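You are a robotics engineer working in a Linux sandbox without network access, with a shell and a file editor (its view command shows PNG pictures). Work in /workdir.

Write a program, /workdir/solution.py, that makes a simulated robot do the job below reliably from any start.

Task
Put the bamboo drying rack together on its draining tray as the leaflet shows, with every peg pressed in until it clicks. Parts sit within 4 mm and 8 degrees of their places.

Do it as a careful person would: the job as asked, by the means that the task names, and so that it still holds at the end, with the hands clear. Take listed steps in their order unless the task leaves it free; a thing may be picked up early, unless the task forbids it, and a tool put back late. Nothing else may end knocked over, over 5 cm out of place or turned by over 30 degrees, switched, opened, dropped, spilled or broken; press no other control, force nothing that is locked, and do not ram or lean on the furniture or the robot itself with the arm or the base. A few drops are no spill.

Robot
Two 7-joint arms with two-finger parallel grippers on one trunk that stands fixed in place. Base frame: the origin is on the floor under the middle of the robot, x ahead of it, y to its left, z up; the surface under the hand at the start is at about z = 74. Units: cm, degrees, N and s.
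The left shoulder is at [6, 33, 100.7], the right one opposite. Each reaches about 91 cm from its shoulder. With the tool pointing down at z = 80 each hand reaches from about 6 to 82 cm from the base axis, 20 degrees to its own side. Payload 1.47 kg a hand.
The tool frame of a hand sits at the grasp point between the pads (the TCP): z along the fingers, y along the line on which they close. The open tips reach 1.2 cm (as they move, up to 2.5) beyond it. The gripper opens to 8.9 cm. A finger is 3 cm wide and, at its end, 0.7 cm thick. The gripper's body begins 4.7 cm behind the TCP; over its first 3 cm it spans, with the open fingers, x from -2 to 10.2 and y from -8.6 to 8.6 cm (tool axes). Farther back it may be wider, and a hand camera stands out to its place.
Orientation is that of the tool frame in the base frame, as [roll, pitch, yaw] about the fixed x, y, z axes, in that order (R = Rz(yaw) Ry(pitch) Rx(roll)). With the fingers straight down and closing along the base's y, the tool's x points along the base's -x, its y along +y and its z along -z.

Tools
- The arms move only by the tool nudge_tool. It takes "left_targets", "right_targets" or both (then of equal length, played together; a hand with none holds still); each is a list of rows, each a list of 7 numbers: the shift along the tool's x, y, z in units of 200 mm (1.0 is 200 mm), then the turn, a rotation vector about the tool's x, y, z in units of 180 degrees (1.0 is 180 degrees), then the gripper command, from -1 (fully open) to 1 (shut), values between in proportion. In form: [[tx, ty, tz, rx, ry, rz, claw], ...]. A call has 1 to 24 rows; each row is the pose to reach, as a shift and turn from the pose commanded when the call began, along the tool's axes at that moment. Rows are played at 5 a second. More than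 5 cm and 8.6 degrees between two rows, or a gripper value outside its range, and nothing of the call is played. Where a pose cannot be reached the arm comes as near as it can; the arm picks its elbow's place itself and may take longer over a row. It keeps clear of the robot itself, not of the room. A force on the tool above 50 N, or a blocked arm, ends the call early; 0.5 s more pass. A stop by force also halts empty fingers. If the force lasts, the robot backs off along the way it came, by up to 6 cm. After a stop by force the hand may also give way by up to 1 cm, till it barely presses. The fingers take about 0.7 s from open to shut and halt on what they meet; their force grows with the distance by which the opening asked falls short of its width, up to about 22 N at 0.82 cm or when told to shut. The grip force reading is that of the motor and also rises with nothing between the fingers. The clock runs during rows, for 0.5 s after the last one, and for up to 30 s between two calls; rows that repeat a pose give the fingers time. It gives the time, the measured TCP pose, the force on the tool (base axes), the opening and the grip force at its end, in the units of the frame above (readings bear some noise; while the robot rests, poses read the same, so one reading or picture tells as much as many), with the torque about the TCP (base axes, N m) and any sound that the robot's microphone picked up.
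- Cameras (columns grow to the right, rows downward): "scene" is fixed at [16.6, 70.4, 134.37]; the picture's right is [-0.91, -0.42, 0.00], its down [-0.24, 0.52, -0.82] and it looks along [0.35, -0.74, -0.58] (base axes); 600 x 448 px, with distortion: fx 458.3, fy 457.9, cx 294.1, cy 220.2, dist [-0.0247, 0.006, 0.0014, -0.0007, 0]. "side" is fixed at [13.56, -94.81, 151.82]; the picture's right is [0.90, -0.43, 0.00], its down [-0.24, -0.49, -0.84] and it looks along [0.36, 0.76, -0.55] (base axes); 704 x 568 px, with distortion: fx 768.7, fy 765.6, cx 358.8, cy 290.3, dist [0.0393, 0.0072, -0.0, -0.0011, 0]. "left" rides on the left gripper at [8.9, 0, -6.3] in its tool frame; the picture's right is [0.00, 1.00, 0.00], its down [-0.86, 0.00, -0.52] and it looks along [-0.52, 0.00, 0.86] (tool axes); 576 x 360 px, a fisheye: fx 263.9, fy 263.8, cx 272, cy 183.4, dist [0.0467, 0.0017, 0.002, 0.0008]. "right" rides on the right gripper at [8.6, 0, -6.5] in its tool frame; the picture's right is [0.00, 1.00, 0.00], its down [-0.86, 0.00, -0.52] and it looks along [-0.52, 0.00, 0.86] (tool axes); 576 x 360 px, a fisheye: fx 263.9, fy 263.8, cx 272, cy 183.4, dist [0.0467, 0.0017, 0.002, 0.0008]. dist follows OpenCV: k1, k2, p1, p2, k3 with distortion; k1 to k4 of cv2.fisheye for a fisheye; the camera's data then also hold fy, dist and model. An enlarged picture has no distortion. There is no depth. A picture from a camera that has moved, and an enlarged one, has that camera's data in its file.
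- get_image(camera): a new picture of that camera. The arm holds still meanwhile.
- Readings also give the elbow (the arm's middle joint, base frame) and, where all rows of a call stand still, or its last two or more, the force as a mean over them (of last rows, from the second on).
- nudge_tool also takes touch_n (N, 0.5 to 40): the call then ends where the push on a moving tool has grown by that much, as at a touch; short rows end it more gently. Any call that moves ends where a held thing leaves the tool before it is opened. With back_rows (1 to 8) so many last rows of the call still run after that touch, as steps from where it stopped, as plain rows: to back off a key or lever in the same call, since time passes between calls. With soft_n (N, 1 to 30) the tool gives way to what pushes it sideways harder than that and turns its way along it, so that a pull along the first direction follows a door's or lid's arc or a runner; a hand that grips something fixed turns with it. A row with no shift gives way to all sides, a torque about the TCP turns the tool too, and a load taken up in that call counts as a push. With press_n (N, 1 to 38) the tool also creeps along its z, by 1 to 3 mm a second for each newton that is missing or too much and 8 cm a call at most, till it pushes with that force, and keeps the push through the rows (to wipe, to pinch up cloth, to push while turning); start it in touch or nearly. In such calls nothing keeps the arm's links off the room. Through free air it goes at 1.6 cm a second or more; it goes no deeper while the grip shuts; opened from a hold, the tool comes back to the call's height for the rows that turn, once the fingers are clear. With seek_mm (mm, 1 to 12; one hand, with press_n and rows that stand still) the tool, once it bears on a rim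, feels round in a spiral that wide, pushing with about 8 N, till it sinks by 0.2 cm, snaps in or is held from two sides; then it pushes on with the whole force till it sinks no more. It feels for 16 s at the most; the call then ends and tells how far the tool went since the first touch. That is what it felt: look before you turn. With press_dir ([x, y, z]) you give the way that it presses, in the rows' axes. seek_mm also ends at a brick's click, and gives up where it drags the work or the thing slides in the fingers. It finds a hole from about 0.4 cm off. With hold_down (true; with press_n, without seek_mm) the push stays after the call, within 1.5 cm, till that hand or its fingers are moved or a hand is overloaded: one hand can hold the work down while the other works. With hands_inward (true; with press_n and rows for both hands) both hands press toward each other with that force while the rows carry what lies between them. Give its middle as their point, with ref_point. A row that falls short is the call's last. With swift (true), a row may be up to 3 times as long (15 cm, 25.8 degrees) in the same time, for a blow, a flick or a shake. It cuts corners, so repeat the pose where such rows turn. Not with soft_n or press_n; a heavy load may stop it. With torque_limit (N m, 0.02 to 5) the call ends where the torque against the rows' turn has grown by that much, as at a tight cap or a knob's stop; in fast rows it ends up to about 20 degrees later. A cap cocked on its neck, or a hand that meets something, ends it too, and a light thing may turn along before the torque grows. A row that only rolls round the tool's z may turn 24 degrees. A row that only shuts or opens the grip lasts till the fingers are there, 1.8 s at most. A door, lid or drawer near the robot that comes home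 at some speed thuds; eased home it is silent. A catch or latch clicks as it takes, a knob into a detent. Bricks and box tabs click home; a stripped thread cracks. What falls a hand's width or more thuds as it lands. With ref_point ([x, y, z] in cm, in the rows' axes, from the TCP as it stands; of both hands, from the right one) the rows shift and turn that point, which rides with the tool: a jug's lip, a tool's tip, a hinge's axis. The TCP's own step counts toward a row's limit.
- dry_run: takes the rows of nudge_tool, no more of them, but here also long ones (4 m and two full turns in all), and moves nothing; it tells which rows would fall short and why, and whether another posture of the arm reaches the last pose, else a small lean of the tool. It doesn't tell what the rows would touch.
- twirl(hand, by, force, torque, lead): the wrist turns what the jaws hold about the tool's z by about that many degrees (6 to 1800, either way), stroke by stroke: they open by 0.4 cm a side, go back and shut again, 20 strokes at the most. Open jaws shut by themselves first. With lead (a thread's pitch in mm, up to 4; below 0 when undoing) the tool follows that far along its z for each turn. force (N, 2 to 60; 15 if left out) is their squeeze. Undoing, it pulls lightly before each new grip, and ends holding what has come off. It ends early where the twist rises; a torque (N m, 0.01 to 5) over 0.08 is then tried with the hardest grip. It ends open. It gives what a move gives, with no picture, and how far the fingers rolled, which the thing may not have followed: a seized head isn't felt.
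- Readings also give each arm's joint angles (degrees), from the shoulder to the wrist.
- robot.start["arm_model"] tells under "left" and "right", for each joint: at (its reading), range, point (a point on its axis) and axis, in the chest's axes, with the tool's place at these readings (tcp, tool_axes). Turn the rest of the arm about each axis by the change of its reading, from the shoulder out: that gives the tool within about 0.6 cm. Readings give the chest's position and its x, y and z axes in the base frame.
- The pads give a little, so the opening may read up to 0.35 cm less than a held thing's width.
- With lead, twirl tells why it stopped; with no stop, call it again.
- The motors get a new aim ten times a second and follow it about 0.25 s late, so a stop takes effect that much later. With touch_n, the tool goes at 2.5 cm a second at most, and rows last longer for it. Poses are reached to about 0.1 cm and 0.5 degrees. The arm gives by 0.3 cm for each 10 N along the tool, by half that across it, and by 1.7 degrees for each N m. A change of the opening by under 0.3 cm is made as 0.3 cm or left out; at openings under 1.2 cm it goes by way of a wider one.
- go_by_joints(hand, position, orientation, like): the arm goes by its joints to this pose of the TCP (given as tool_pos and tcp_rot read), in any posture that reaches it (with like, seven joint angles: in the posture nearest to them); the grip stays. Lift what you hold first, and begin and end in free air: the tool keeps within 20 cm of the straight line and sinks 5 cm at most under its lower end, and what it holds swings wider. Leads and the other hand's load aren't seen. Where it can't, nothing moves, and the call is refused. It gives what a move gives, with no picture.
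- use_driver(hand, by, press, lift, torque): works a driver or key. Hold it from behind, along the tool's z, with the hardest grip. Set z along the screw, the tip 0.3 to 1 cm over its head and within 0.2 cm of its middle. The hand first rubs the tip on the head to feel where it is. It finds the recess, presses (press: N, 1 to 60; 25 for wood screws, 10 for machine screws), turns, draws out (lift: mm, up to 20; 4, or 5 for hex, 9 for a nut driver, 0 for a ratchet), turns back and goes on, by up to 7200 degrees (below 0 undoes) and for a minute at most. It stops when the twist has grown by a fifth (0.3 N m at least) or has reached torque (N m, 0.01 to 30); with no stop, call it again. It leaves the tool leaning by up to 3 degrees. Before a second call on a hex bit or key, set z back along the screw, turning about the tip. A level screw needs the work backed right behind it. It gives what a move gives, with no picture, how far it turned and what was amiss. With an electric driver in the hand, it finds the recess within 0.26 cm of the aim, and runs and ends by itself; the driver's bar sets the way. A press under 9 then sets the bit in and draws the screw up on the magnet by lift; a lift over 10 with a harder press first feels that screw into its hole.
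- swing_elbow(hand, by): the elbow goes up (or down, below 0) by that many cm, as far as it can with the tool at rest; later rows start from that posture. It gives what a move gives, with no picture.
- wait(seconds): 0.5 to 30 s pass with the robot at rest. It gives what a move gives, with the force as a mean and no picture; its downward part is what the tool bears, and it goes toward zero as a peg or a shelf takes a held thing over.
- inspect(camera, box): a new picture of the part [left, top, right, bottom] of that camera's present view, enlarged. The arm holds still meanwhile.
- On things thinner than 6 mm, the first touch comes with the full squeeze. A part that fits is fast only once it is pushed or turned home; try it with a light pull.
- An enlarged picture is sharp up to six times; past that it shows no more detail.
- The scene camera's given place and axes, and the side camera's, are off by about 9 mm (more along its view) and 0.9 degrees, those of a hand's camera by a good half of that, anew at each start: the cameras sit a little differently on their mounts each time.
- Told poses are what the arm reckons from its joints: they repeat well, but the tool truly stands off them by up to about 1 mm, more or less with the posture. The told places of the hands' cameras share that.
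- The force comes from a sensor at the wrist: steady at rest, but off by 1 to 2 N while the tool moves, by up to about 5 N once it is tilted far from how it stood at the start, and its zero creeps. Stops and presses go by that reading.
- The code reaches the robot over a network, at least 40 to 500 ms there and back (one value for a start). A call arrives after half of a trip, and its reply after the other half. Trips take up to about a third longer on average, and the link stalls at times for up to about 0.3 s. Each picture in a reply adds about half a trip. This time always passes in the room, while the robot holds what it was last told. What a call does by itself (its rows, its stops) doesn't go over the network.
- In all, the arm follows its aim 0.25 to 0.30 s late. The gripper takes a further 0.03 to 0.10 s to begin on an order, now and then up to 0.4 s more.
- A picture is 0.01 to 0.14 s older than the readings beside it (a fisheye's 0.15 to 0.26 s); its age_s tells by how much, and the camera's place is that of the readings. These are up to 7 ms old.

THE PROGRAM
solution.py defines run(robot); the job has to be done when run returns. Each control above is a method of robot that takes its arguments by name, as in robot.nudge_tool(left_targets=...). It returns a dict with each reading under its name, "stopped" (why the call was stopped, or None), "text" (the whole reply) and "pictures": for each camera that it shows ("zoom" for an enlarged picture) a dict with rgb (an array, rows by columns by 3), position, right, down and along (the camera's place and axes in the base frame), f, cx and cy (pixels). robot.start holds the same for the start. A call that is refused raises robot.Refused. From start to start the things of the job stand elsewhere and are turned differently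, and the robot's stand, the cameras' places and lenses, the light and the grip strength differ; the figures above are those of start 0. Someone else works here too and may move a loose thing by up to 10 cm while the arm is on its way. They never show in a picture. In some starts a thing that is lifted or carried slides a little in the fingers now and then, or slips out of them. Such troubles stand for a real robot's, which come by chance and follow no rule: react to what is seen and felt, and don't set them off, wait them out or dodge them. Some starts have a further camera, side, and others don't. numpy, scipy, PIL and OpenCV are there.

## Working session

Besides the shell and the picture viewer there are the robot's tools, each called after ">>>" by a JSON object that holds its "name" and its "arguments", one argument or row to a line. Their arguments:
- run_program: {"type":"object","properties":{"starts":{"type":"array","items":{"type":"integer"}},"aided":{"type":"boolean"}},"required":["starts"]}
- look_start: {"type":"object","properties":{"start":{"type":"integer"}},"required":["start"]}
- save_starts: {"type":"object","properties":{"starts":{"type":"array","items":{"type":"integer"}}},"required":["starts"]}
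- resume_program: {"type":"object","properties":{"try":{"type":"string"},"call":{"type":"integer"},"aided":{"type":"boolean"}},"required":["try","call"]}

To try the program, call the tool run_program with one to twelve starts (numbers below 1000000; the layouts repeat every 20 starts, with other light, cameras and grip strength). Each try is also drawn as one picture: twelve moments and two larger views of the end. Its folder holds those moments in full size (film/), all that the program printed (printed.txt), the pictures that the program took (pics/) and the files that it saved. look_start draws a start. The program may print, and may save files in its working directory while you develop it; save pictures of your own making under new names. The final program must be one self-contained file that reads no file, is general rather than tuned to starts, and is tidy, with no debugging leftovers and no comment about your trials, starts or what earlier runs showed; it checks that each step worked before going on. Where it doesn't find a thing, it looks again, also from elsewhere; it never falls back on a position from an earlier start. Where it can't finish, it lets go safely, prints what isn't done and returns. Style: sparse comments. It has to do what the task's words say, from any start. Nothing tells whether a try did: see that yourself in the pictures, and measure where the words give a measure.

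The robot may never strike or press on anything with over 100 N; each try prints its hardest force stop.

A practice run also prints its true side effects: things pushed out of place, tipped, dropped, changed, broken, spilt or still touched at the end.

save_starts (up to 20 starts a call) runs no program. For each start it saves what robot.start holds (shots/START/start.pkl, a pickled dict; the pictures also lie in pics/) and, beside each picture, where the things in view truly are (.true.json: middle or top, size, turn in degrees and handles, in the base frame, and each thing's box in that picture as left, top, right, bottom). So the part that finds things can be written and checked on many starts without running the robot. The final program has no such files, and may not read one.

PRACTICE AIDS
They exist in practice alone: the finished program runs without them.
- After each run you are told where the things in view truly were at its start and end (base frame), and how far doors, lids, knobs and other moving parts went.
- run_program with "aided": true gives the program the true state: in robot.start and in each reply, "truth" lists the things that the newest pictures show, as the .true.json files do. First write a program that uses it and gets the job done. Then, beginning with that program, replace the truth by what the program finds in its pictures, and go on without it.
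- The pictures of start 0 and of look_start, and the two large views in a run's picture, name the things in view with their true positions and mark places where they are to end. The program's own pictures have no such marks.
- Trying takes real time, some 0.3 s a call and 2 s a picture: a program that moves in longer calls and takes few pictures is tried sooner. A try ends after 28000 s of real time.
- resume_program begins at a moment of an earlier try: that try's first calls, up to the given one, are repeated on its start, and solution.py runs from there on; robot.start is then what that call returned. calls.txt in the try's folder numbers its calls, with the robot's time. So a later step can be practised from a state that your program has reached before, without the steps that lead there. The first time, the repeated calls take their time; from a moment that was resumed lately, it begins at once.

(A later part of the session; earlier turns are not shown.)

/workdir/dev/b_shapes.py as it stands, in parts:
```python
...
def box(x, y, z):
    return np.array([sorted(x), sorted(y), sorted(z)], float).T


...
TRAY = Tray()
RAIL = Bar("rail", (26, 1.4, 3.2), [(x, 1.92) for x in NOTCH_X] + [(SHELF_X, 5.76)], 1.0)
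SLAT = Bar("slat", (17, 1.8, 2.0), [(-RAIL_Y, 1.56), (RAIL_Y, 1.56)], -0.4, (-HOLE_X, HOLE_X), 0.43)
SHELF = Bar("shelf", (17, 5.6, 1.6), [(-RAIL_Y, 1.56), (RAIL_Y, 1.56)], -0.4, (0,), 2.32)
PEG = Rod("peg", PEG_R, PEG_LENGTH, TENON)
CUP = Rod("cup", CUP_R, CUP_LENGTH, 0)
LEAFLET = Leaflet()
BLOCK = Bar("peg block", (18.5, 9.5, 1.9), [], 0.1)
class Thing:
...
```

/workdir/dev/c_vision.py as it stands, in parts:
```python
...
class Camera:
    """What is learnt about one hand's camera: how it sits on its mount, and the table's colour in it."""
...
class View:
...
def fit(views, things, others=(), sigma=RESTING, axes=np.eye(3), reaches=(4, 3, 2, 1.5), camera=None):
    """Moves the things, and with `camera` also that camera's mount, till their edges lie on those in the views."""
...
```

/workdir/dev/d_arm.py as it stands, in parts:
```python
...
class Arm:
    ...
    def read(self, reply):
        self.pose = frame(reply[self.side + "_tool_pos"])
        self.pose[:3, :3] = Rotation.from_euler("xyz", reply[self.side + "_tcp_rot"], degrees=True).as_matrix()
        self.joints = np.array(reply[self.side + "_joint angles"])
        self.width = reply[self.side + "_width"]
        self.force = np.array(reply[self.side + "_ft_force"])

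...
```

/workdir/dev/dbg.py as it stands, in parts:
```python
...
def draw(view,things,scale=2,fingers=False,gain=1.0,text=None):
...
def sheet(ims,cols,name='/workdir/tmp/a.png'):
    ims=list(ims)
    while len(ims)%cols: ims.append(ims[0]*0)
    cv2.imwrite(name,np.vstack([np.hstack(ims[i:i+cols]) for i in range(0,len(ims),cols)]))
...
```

View /workdir/runs/008_start0/film.png

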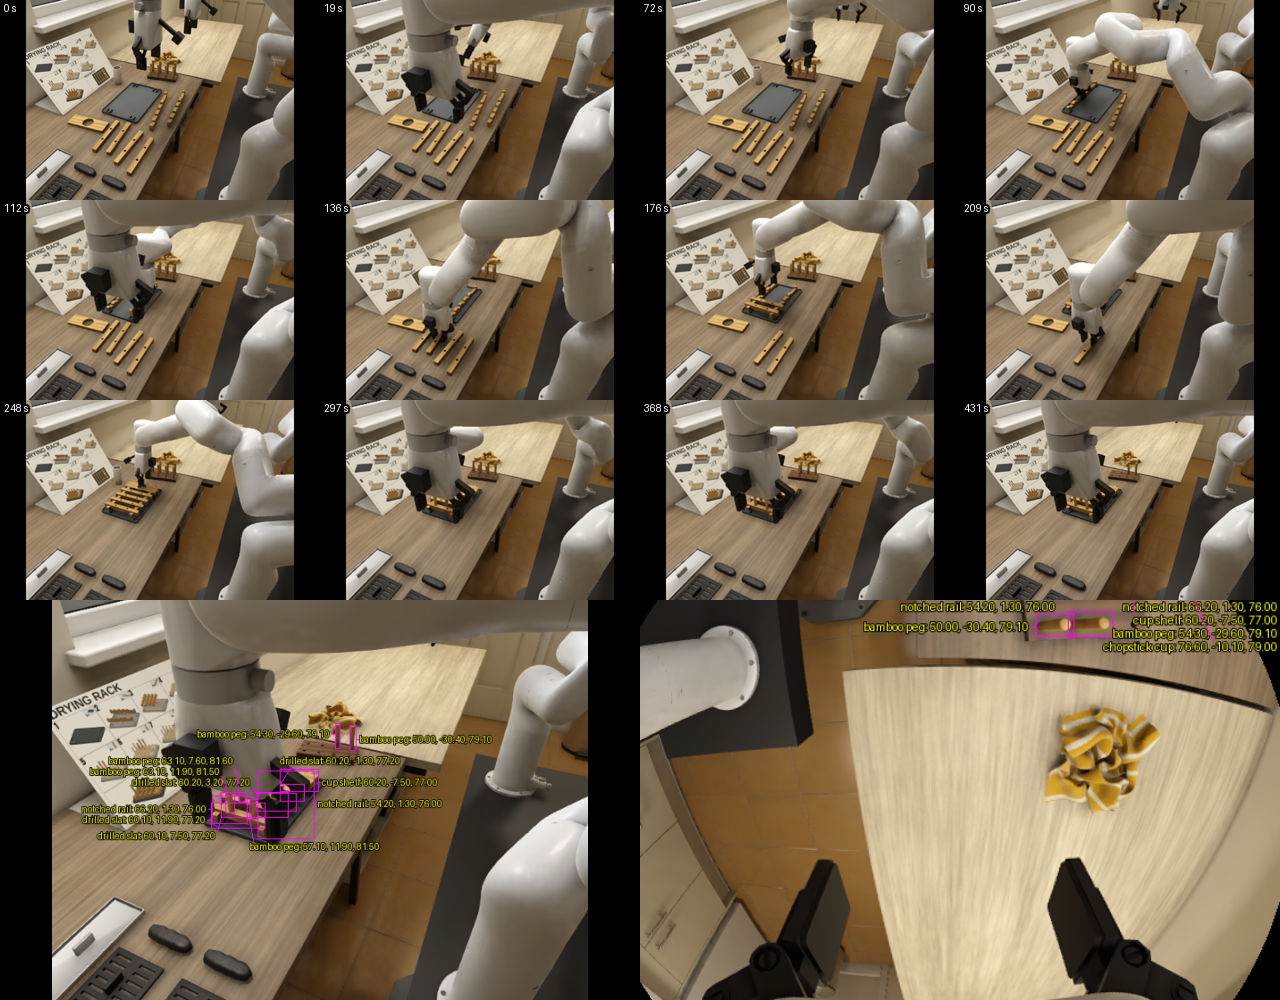

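```bash
cd /workdir; sed -i 's/\(left\|right\) joints allow a turn about the tool.s z of: \[[^]]*\]//' runs/008_start0/log.txt; sed -n '/== far peg of slat 1/,/== far peg of slat 2/p' runs/008_start0/log.txt | sed 's/ J\[[^]]*\]//' | cut -c1-600;  grep -E 'seek_mm|observe peg|plan .* peg' runs/008_start0/log.txt | sed 's/ p\[.*J\[[^]]*\]//' | tail -n +7 | cut -c1-400
```

```text
== far peg of slat 1
 plan left peg [49.9, -25.9, 79.2] c0.8 x-0.4 (6.0 -36 ln19)(16.2 -57 ln19) o2.8/2.8
  #115 t254 l 13r  p[49.63, -22.71, 90.49] F[0.1, 0.1, -0.1] w8.87 
  #116 look 29
   observe peg at [49.77, -25.72, 79.15] d[-0.15, 0.17, 0.0, 0.0, 0.0, -0.08] s0.69/74
  #117 t256 l 5r  p[49.58, -24.06, 86.32] F[0.3, 0.2, 0.1] w2.75 
  #118 t259 l 9r {'touch_n': 6} p[49.72, -25.29, 82.99] F[-0.1, -0.1, 0.1] w2.75 
  #119 t260 l 2r  p[49.72, -25.29, 82.99] F[0.1, 0.0, 0.0] w1.27 
  #120 t264 l 14r  p[62.9, 12.24, 87.48] F[0.1, 0.4, 0.0] w1.27 
  #121 look 30
   observe slat at [59.98, 11.94, 77.28] d[-0.0, 0.08, -0.01, 0.0, -0.0, 0.01] s1.00/87
   held peg at [63.01, 11.74, 83.66] d[0.07, 0.05, 0.01, -0.02, 0.31, -0.01] s0.56/28
  #122 t266 l 2r  p[62.9, 12.4, 86.58] F[0.1, 0.1, -0.1] w1.27 
  #123 t273 l 6r {'press_n': 25, 'seek_mm': 4} p[62.94, 12.43, 81.05] F[-0.2, -0.4, 1.5] w1.27  | the left tool went since the first touch: [-0.02, 0.02, -4.94] | heard: snap | stopped in row 6 (left hand): it sank and bears again, or is held from two sides; the commanded pose is now the measured one
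   short -4.31 [-1.44, -0.06, 4.06, -1.04, 2.51, 0.57]
  #124 t274 l 2r  p[63.01, 12.41, 81.04] F[0.1, 0.9, 1.6] w2.75 
  #125 t276 l 3r  p[62.66, 13.91, 84.69] F[-0.1, 0.0, -0.1] w2.75 
  #126 t277 l 4r  p[62.23, 15.31, 88.39] F[0.0, -0.2, 0.1] w8.83 
  #127 look 31
   observe peg at [63.0, 11.92, 81.53] d[0.02, -0.02, -0.0, 0.0, 0.0, -0.0] s0.59/26
== near peg of slat 1
 plan right peg [63.0, -23.7, 79.1] c0.2 x-0.2 (16.6 -60 ln10)(6.5 -55 ln9) o2.8/2.8
  #128 t282 l 14r  p[37.99, 42.02, 106.0] F[0.2, 0.2, 0.0] w8.83 
  #129 t287 r 23r  p[61.97, -22.6, 90.95] F[0.0, -0.3, -0.3] w8.87 
  #130 look 32
   observe peg at [62.72, -23.71, 79.15] d[-0.26, -0.06, -0.0, 0.0, 0.0, -0.01] s1.00/74
  #131 t289 r 5r  p[62.16, -23.18, 86.53] F[-0.1, 0.0, 0.0] w2.75 
  #132 t292 r 8r {'touch_n': 6} p[62.64, -23.67, 83.06] F[-0.2, 0.0, 0.0] w2.75 
  #133 t293 r 2r  p[62.65, -23.65, 83.08] F[0.4, 0.2, -0.1] w1.27 
  #134 t297 r 13r  p[57.01, 11.91, 87.59] F[0.1, -0.3, -0.6] w1.27 
  #135 look 33
   observe slat at [60.03, 11.79, 77.28] d[0.05, -0.15, 0.0, 0.0, -0.0, 0.66] s1.00/63
   held peg at [57.0, 11.93, 83.65] d[-0.08, -0.01, -0.01, 0.01, -0.59, 0.0] s0.44/30
  #136 t298 r 2r  p[57.14, 11.69, 86.73] F[0.1, 0.0, -0.3] w1.27 
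  #137 t311 r 6r {'press_n': 25, 'seek_mm': 4} p[56.9, 11.95, 81.05] F[-0.3, -0.8, 1.3] w1.27  | the right tool went since the first touch: [-0.25, 0.24, -5.3] | heard: snap | stopped in row 6 (right hand): it sank and bears again, or is held from two sides; the commanded pose is now the measured one
   short -4.42 [-0.94, -0.17, 4.32, -1.4, 0.42, -0.47]
  #138 t313 r 2r  p[57.02, 12.06, 81.1] F[-0.5, -0.3, 2.3] w2.75 
  #139 t314 r 3r  p[56.24, 12.31, 84.91] F[-0.3, 0.0, -0.4] w2.75 
  #140 t316 r 4r  p[55.47, 12.5, 88.81] F[-0.1, -0.2, -0.4] w8.87 
  #141 look 34
   observe peg at [57.01, 11.79, 81.53] d[-0.02, 0.04, -0.0, -0.0, -0.0, 0.0] s0.78/74
== far peg of slat 2
  #137 t311 r 6r {'press_n': 25, 'seek_mm': 4}  | the right tool went since the first touch: [-0.25, 0.24, -5.3] | heard: snap | stopped in row 6 (right hand): it sank and bears again, or is held from two sides; the commanded pose is now the measured one
   observe peg at [57.01, 11.79, 81.53] d[-0.02, 0.04, -0.0, -0.0, -0.0, 0.0] s0.78/74
 plan right peg [63.8, -28.1, 79.1] c0.2 x-0.2 (15.9 -68 ln10)(6.4 -12 ln9) o2.8/2.8
   observe peg at [63.31, -28.19, 79.13] d[-0.46, -0.07, 0.0, -0.0, 0.0, 0.01] s0.97/67
  #150 t339 r 6r {'press_n': 25, 'seek_mm': 4}  | the right tool went since the first touch: [0.13, 0.06, -5.13] | heard: snap | stopped in row 6 (right hand): it sank and bears again, or is held from two sides; the commanded pose is now the measured one
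   observe peg at [63.18, 7.47, 81.53] d[0.02, 0.02, -0.0, -0.0, 0.0, 0.03] s0.68/74
 plan right peg [54.3, -25.2, 79.2] c0.0 x0.0 (23.0 -62 ln0)(6.5 -62 ln0) o2.8/2.8
   observe peg at [53.81, -25.26, 79.18] d[-0.48, -0.09, -0.0, 0.0, -0.0, -0.01] s1.00/74
  #163 t366 r 6r {'press_n': 25, 'seek_mm': 4}  | the right tool went since the first touch: [-0.01, -0.04, -5.08] | heard: snap | stopped in row 6 (right hand): it sank and bears again, or is held from two sides; the commanded pose is now the measured one
   observe peg at [57.14, 7.4, 81.53] d[0.01, -0.0, -0.0, 0.0, -0.0, -0.01] s0.68/73
 plan right peg [58.7, -24.4, 79.2] c0.2 x-0.2 (20.6 -66 ln10)(6.9 -58 ln9) o2.8/2.8
   observe peg at [58.02, -24.56, 79.17] d[-0.64, -0.15, -0.0, 0.01, -0.0, 0.02] s0.97/74
  #176 t391 r 6r {'press_n': 25, 'seek_mm': 4}  | the right tool went since the first touch: [0.01, 0.03, -4.69] | heard: snap | stopped in row 6 (right hand): it sank and bears again, or is held from two sides; the commanded pose is now the measured one
   observe peg at [63.16, 3.12, 81.53] d[0.01, 0.11, 0.0, 0.0, -0.0, -0.02] s0.48/74
 plan right peg [59.3, -28.8, 79.2] c0.0 x0.0 (18.5 -62 ln0)(9.2 -59 ln0) o2.8/2.8
   observe peg at [58.71, -28.94, 79.16] d[-0.61, -0.12, 0.0, 0.0, -0.0, -0.0] s0.97/74
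  #189 t418 r 6r {'press_n': 25, 'seek_mm': 4}  | the right tool went since the first touch: [0.03, 0.04, -5.12] | heard: snap | stopped in row 6 (right hand): it sank and bears again, or is held from two sides; the commanded pose is now the measured one
   observe peg at [57.11, 3.07, 81.53] d[0.05, 0.04, -0.0, -0.0, -0.0, 0.0] s0.68/71
 plan right peg [50.6, -30.4, 79.1] c0.0 x0.0 (27.1 -68 ln0)(6.6 -65 ln0) o2.8/2.8
   observe peg at [50.48, -30.45, 79.09] d[-0.15, -0.06, 0.0, 0.0, -0.0, 0.0] s0.03/63
```

```bash
cd /workdir; sed -n '120,125p' runs/008_start0/calls.txt | cut -c1-200; cat dev/a_geom.py > solution.py; cat >> solution.py <<'E'

def run(robot):
    r=robot.start; print(list(r.keys()))
    R=Rotation.from_euler('xyz',r['left_tcp_rot'],degrees=True).as_matrix(); z0=r['left_tool_pos'][2]
    d=-R[2]
    for i in range(26):
        s=d*0.1/20
        r=robot.nudge_tool(left_targets=[[*map(float,s),0,0,0,1]]*3)
        print(i,round(z0-r['left_tool_pos'][2],2),r['left_ft_force'],r['left_grip_force'],[l for l in r['text'].split('\n') if 'heard' in l or 'stop' in l],[k for k in r if 'sound' in k or 'heard' in k])
    for i in range(8):
        s=d*0.2/20
        r=robot.nudge_tool(left_targets=[[*map(float,s),0,0,0,1]]*3)
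        print(i,round(z0-r['left_tool_pos'][2],2),r['left_ft_force'],r['left_grip_force'],[l for l in r['text'].split('\n') if 'heard' in l or 'stop' in l])
E
```

```text
120 263.9 s nudge_tool
121 264.1 s get_image
122 265.5 s nudge_tool
123 273.0 s nudge_tool
124 274.3 s nudge_tool
125 275.7 s nudge_tool
```

>>> {"name": "resume_program", "arguments": {
  "try": "runs/008_start0",
  "call": 122
}}

```text
start 0: the program ran to its end; ended at 313 s after 34 calls; force stops 0; side effects: dr peg00 is still touched; picture: runs/009_start0/film.png
truly, at the start (base frame, cm): notched rail middle [38.6, -1.6, 75.6], turned -85.0 degrees; notched rail middle [45.3, 3.5, 75.6], turned -81.0 degrees; drilled slat middle [40.7, 29.5, 75.0], turned -1.0 degrees; drilled slat middle [46.4, 28.0, 75.0], turned -3.0 degrees; drilled slat middle [52.5, 25.6, 75.0], turned 4.0 degrees; drilled slat middle [57.8, 26.6, 75.0], turned 2.0 degrees; cup shelf middle [69.3, 24.1, 74.8], turned -84.0 degrees; chopstick cup middle [76.6, -10.1, 79.0], turned -35.0 degrees; bamboo peg middle [49.9, -25.7, 79.1], turned -81.0 degrees; bamboo peg middle [50.6, -30.2, 79.1], turned -81.0 degrees; bamboo peg middle [54.3, -25.0, 79.1], turned -81.0 degrees; bamboo peg middle [55.0, -29.5, 79.1], turned -81.0 degrees; bamboo peg middle [58.6, -24.3, 79.1], turned -81.0 degrees; bamboo peg middle [59.3, -28.7, 79.1], turned -81.0 degrees; bamboo peg middle [62.9, -23.6, 79.1], turned -81.0 degrees; bamboo peg middle [63.7, -28.0, 79.1], turned -81.0 degrees
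truly, at the end (base frame, cm): notched rail middle [66.2, 1.3, 76.0], turned -90.0 degrees; notched rail middle [54.2, 1.2, 76.0], turned -90.0 degrees; drilled slat middle [60.2, 3.0, 77.2], turned 90.0 degrees; drilled slat middle [60.2, -1.3, 77.2], turned 90.0 degrees; drilled slat middle [60.3, 11.8, 77.2], turned 90.0 degrees; drilled slat middle [60.2, 7.4, 77.2], turned 90.0 degrees; cup shelf middle [60.2, -7.5, 77.0], turned -90.0 degrees; chopstick cup middle [76.6, -10.1, 79.0], turned -35.0 degrees; bamboo peg middle [63.3, 11.9, 81.5], turned -64.0 degrees; bamboo peg middle [50.5, -30.2, 79.1], turned -80.0 degrees; bamboo peg middle [54.1, -25.0, 79.1], turned -80.0 degrees; bamboo peg middle [54.8, -29.5, 79.1], turned -80.0 degrees; bamboo peg middle [58.4, -24.3, 79.1], turned -80.0 degrees; bamboo peg middle [59.2, -28.7, 79.1], turned -80.0 degrees; bamboo peg middle [62.8, -23.6, 79.1], turned -80.0 degrees; bamboo peg middle [63.5, -28.0, 79.1], turned -80.0 degrees
['stopped', 'text', 'time', 'left_tool_pos', 'left_tcp_rot', 'left_ft_force', 'left_wrist_torque', 'left_width', 'left_grip_force', 'left_joint angles', 'left_elbow', 'right_tool_pos', 'right_tcp_rot', 'right_ft_force', 'right_wrist_torque', 'right_width', 'right_grip_force', 'right_joint angles', 'right_elbow', "left joints allow a turn about the tool's z of", 'chest position', 'chest axes', 'pictures', 'arm_model']
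0 0.07 [-0.1, 0.2, 0.0] 21.9 [] []
1 0.16 [0.2, 0.2, -0.2] 21.7 [] []
2 0.28 [0.0, -0.2, 0.0] 21.9 [] []
3 0.32 [0.2, 0.0, 0.3] 22.4 [] []
4 0.36 [-0.2, -0.1, 1.6] 21.9 [] []
5 0.41 [-0.2, -0.1, 2.4] 21.9 [] []
6 0.46 [-0.4, -0.1, 3.4] 22.1 [] []
7 0.49 [-0.6, 0.1, 3.9] 21.5 [] []
8 0.52 [-1.0, 0.2, 4.7] 21.8 [] []
9 0.53 [-1.2, 0.2, 5.5] 21.6 [] []
10 0.56 [-0.5, 0.6, 6.1] 22.0 [] []
11 0.65 [-0.5, 0.5, 6.7] 22.4 [] []
12 0.68 [-0.8, 0.7, 7.5] 21.7 [] []
13 0.72 [-1.2, 0.9, 8.8] 21.8 [] []
14 0.73 [-1.5, 0.8, 9.3] 21.9 [] []
15 0.76 [-1.2, 0.4, 10.2] 22.1 [] []
16 0.83 [-1.9, 1.0, 11.7] 21.3 [] []
17 0.83 [-1.0, 0.7, 11.7] 22.1 [] []
18 0.87 [-2.1, 0.4, 13.2] 22.6 [] []
19 1.21 [-0.4, 0.4, 9.8] 21.6 ['heard: snap'] ['heard']
20 1.22 [-1.4, 0.4, 10.9] 21.8 [] []
21 1.22 [-1.9, 0.6, 12.4] 21.8 [] []
22 1.23 [-1.7, 0.9, 13.5] 21.8 [] []
23 1.25 [-2.8, 0.5, 15.0] 21.7 [] []
24 1.25 [-2.4, 0.2, 16.0] 21.6 [] []
25 1.26 [-2.2, 0.1, 16.0] 22.4 [] []
0 1.72 [-1.1, -0.4, 13.8] 22.0 []
1 1.73 [-3.1, -0.2, 15.9] 22.2 []
2 1.77 [-3.0, -0.2, 18.0] 21.9 []
3 2.24 [-1.7, -0.3, 14.9] 21.8 []
4 2.24 [-4.0, -0.2, 17.6] 21.9 []
5 2.76 [-1.3, -0.3, 13.1] 21.5 []
6 2.76 [-2.1, -0.2, 15.8] 21.9 []
7 3.15 [-1.0, -0.2, 13.3] 22.3 []
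```

```bash
cd /workdir; export OMP_NUM_THREADS=1 OPENBLAS_NUM_THREADS=1; cat >> dev/dbg.py <<'E'
SHAPES={s.name:s for s in (TRAY,RAIL,SLAT,SHELF,PEG,CUP,LEAFLET,BLOCK)}
_looks={}
def look(run,i):
    if run not in _looks: _looks[run]=pickle.load(open(f'/workdir/runs/{run}/looks.pkl','rb'))
    l=_looks[run][i]; pic=dict(l['pic']); pic['rgb']=cv2.imdecode(pic['rgb'],1)
    c=Camera(); c.error=l['error']; c.table=l['table']
    ts=[]
    for n,p,pl in l['things']: t=Thing(SHAPES[n],p.copy()); t.placed=pl; ts.append(t)
    return View(pic,c,l['tool'],l['width']),ts
def crop(im,scale,box): return im[box[1]*scale:box[3]*scale,box[0]*scale:box[2]*scale]
E
cat > tmp/t14.py <<'E'
exec(open('dev/dbg.py').read())
ims=[]
for i in (9,12,15,27,33,36):
    v,ts=look('008_start0',i); ts=[t for t in ts if t.shape not in (LEAFLET,BLOCK)]
    for t in ts:
        if np.linalg.norm(t.place-v.tool[:3,3])<18: fit([v],[t],ts,np.array([.3,.3,.1,.05,.05,1.5]))
    ims.append(crop(draw(v,ts,scale=2,text=str(i)),2,(110,0,450,300)))
sheet(ims,3)
E
python tmp/t14.py
```

```text
(no output)
```

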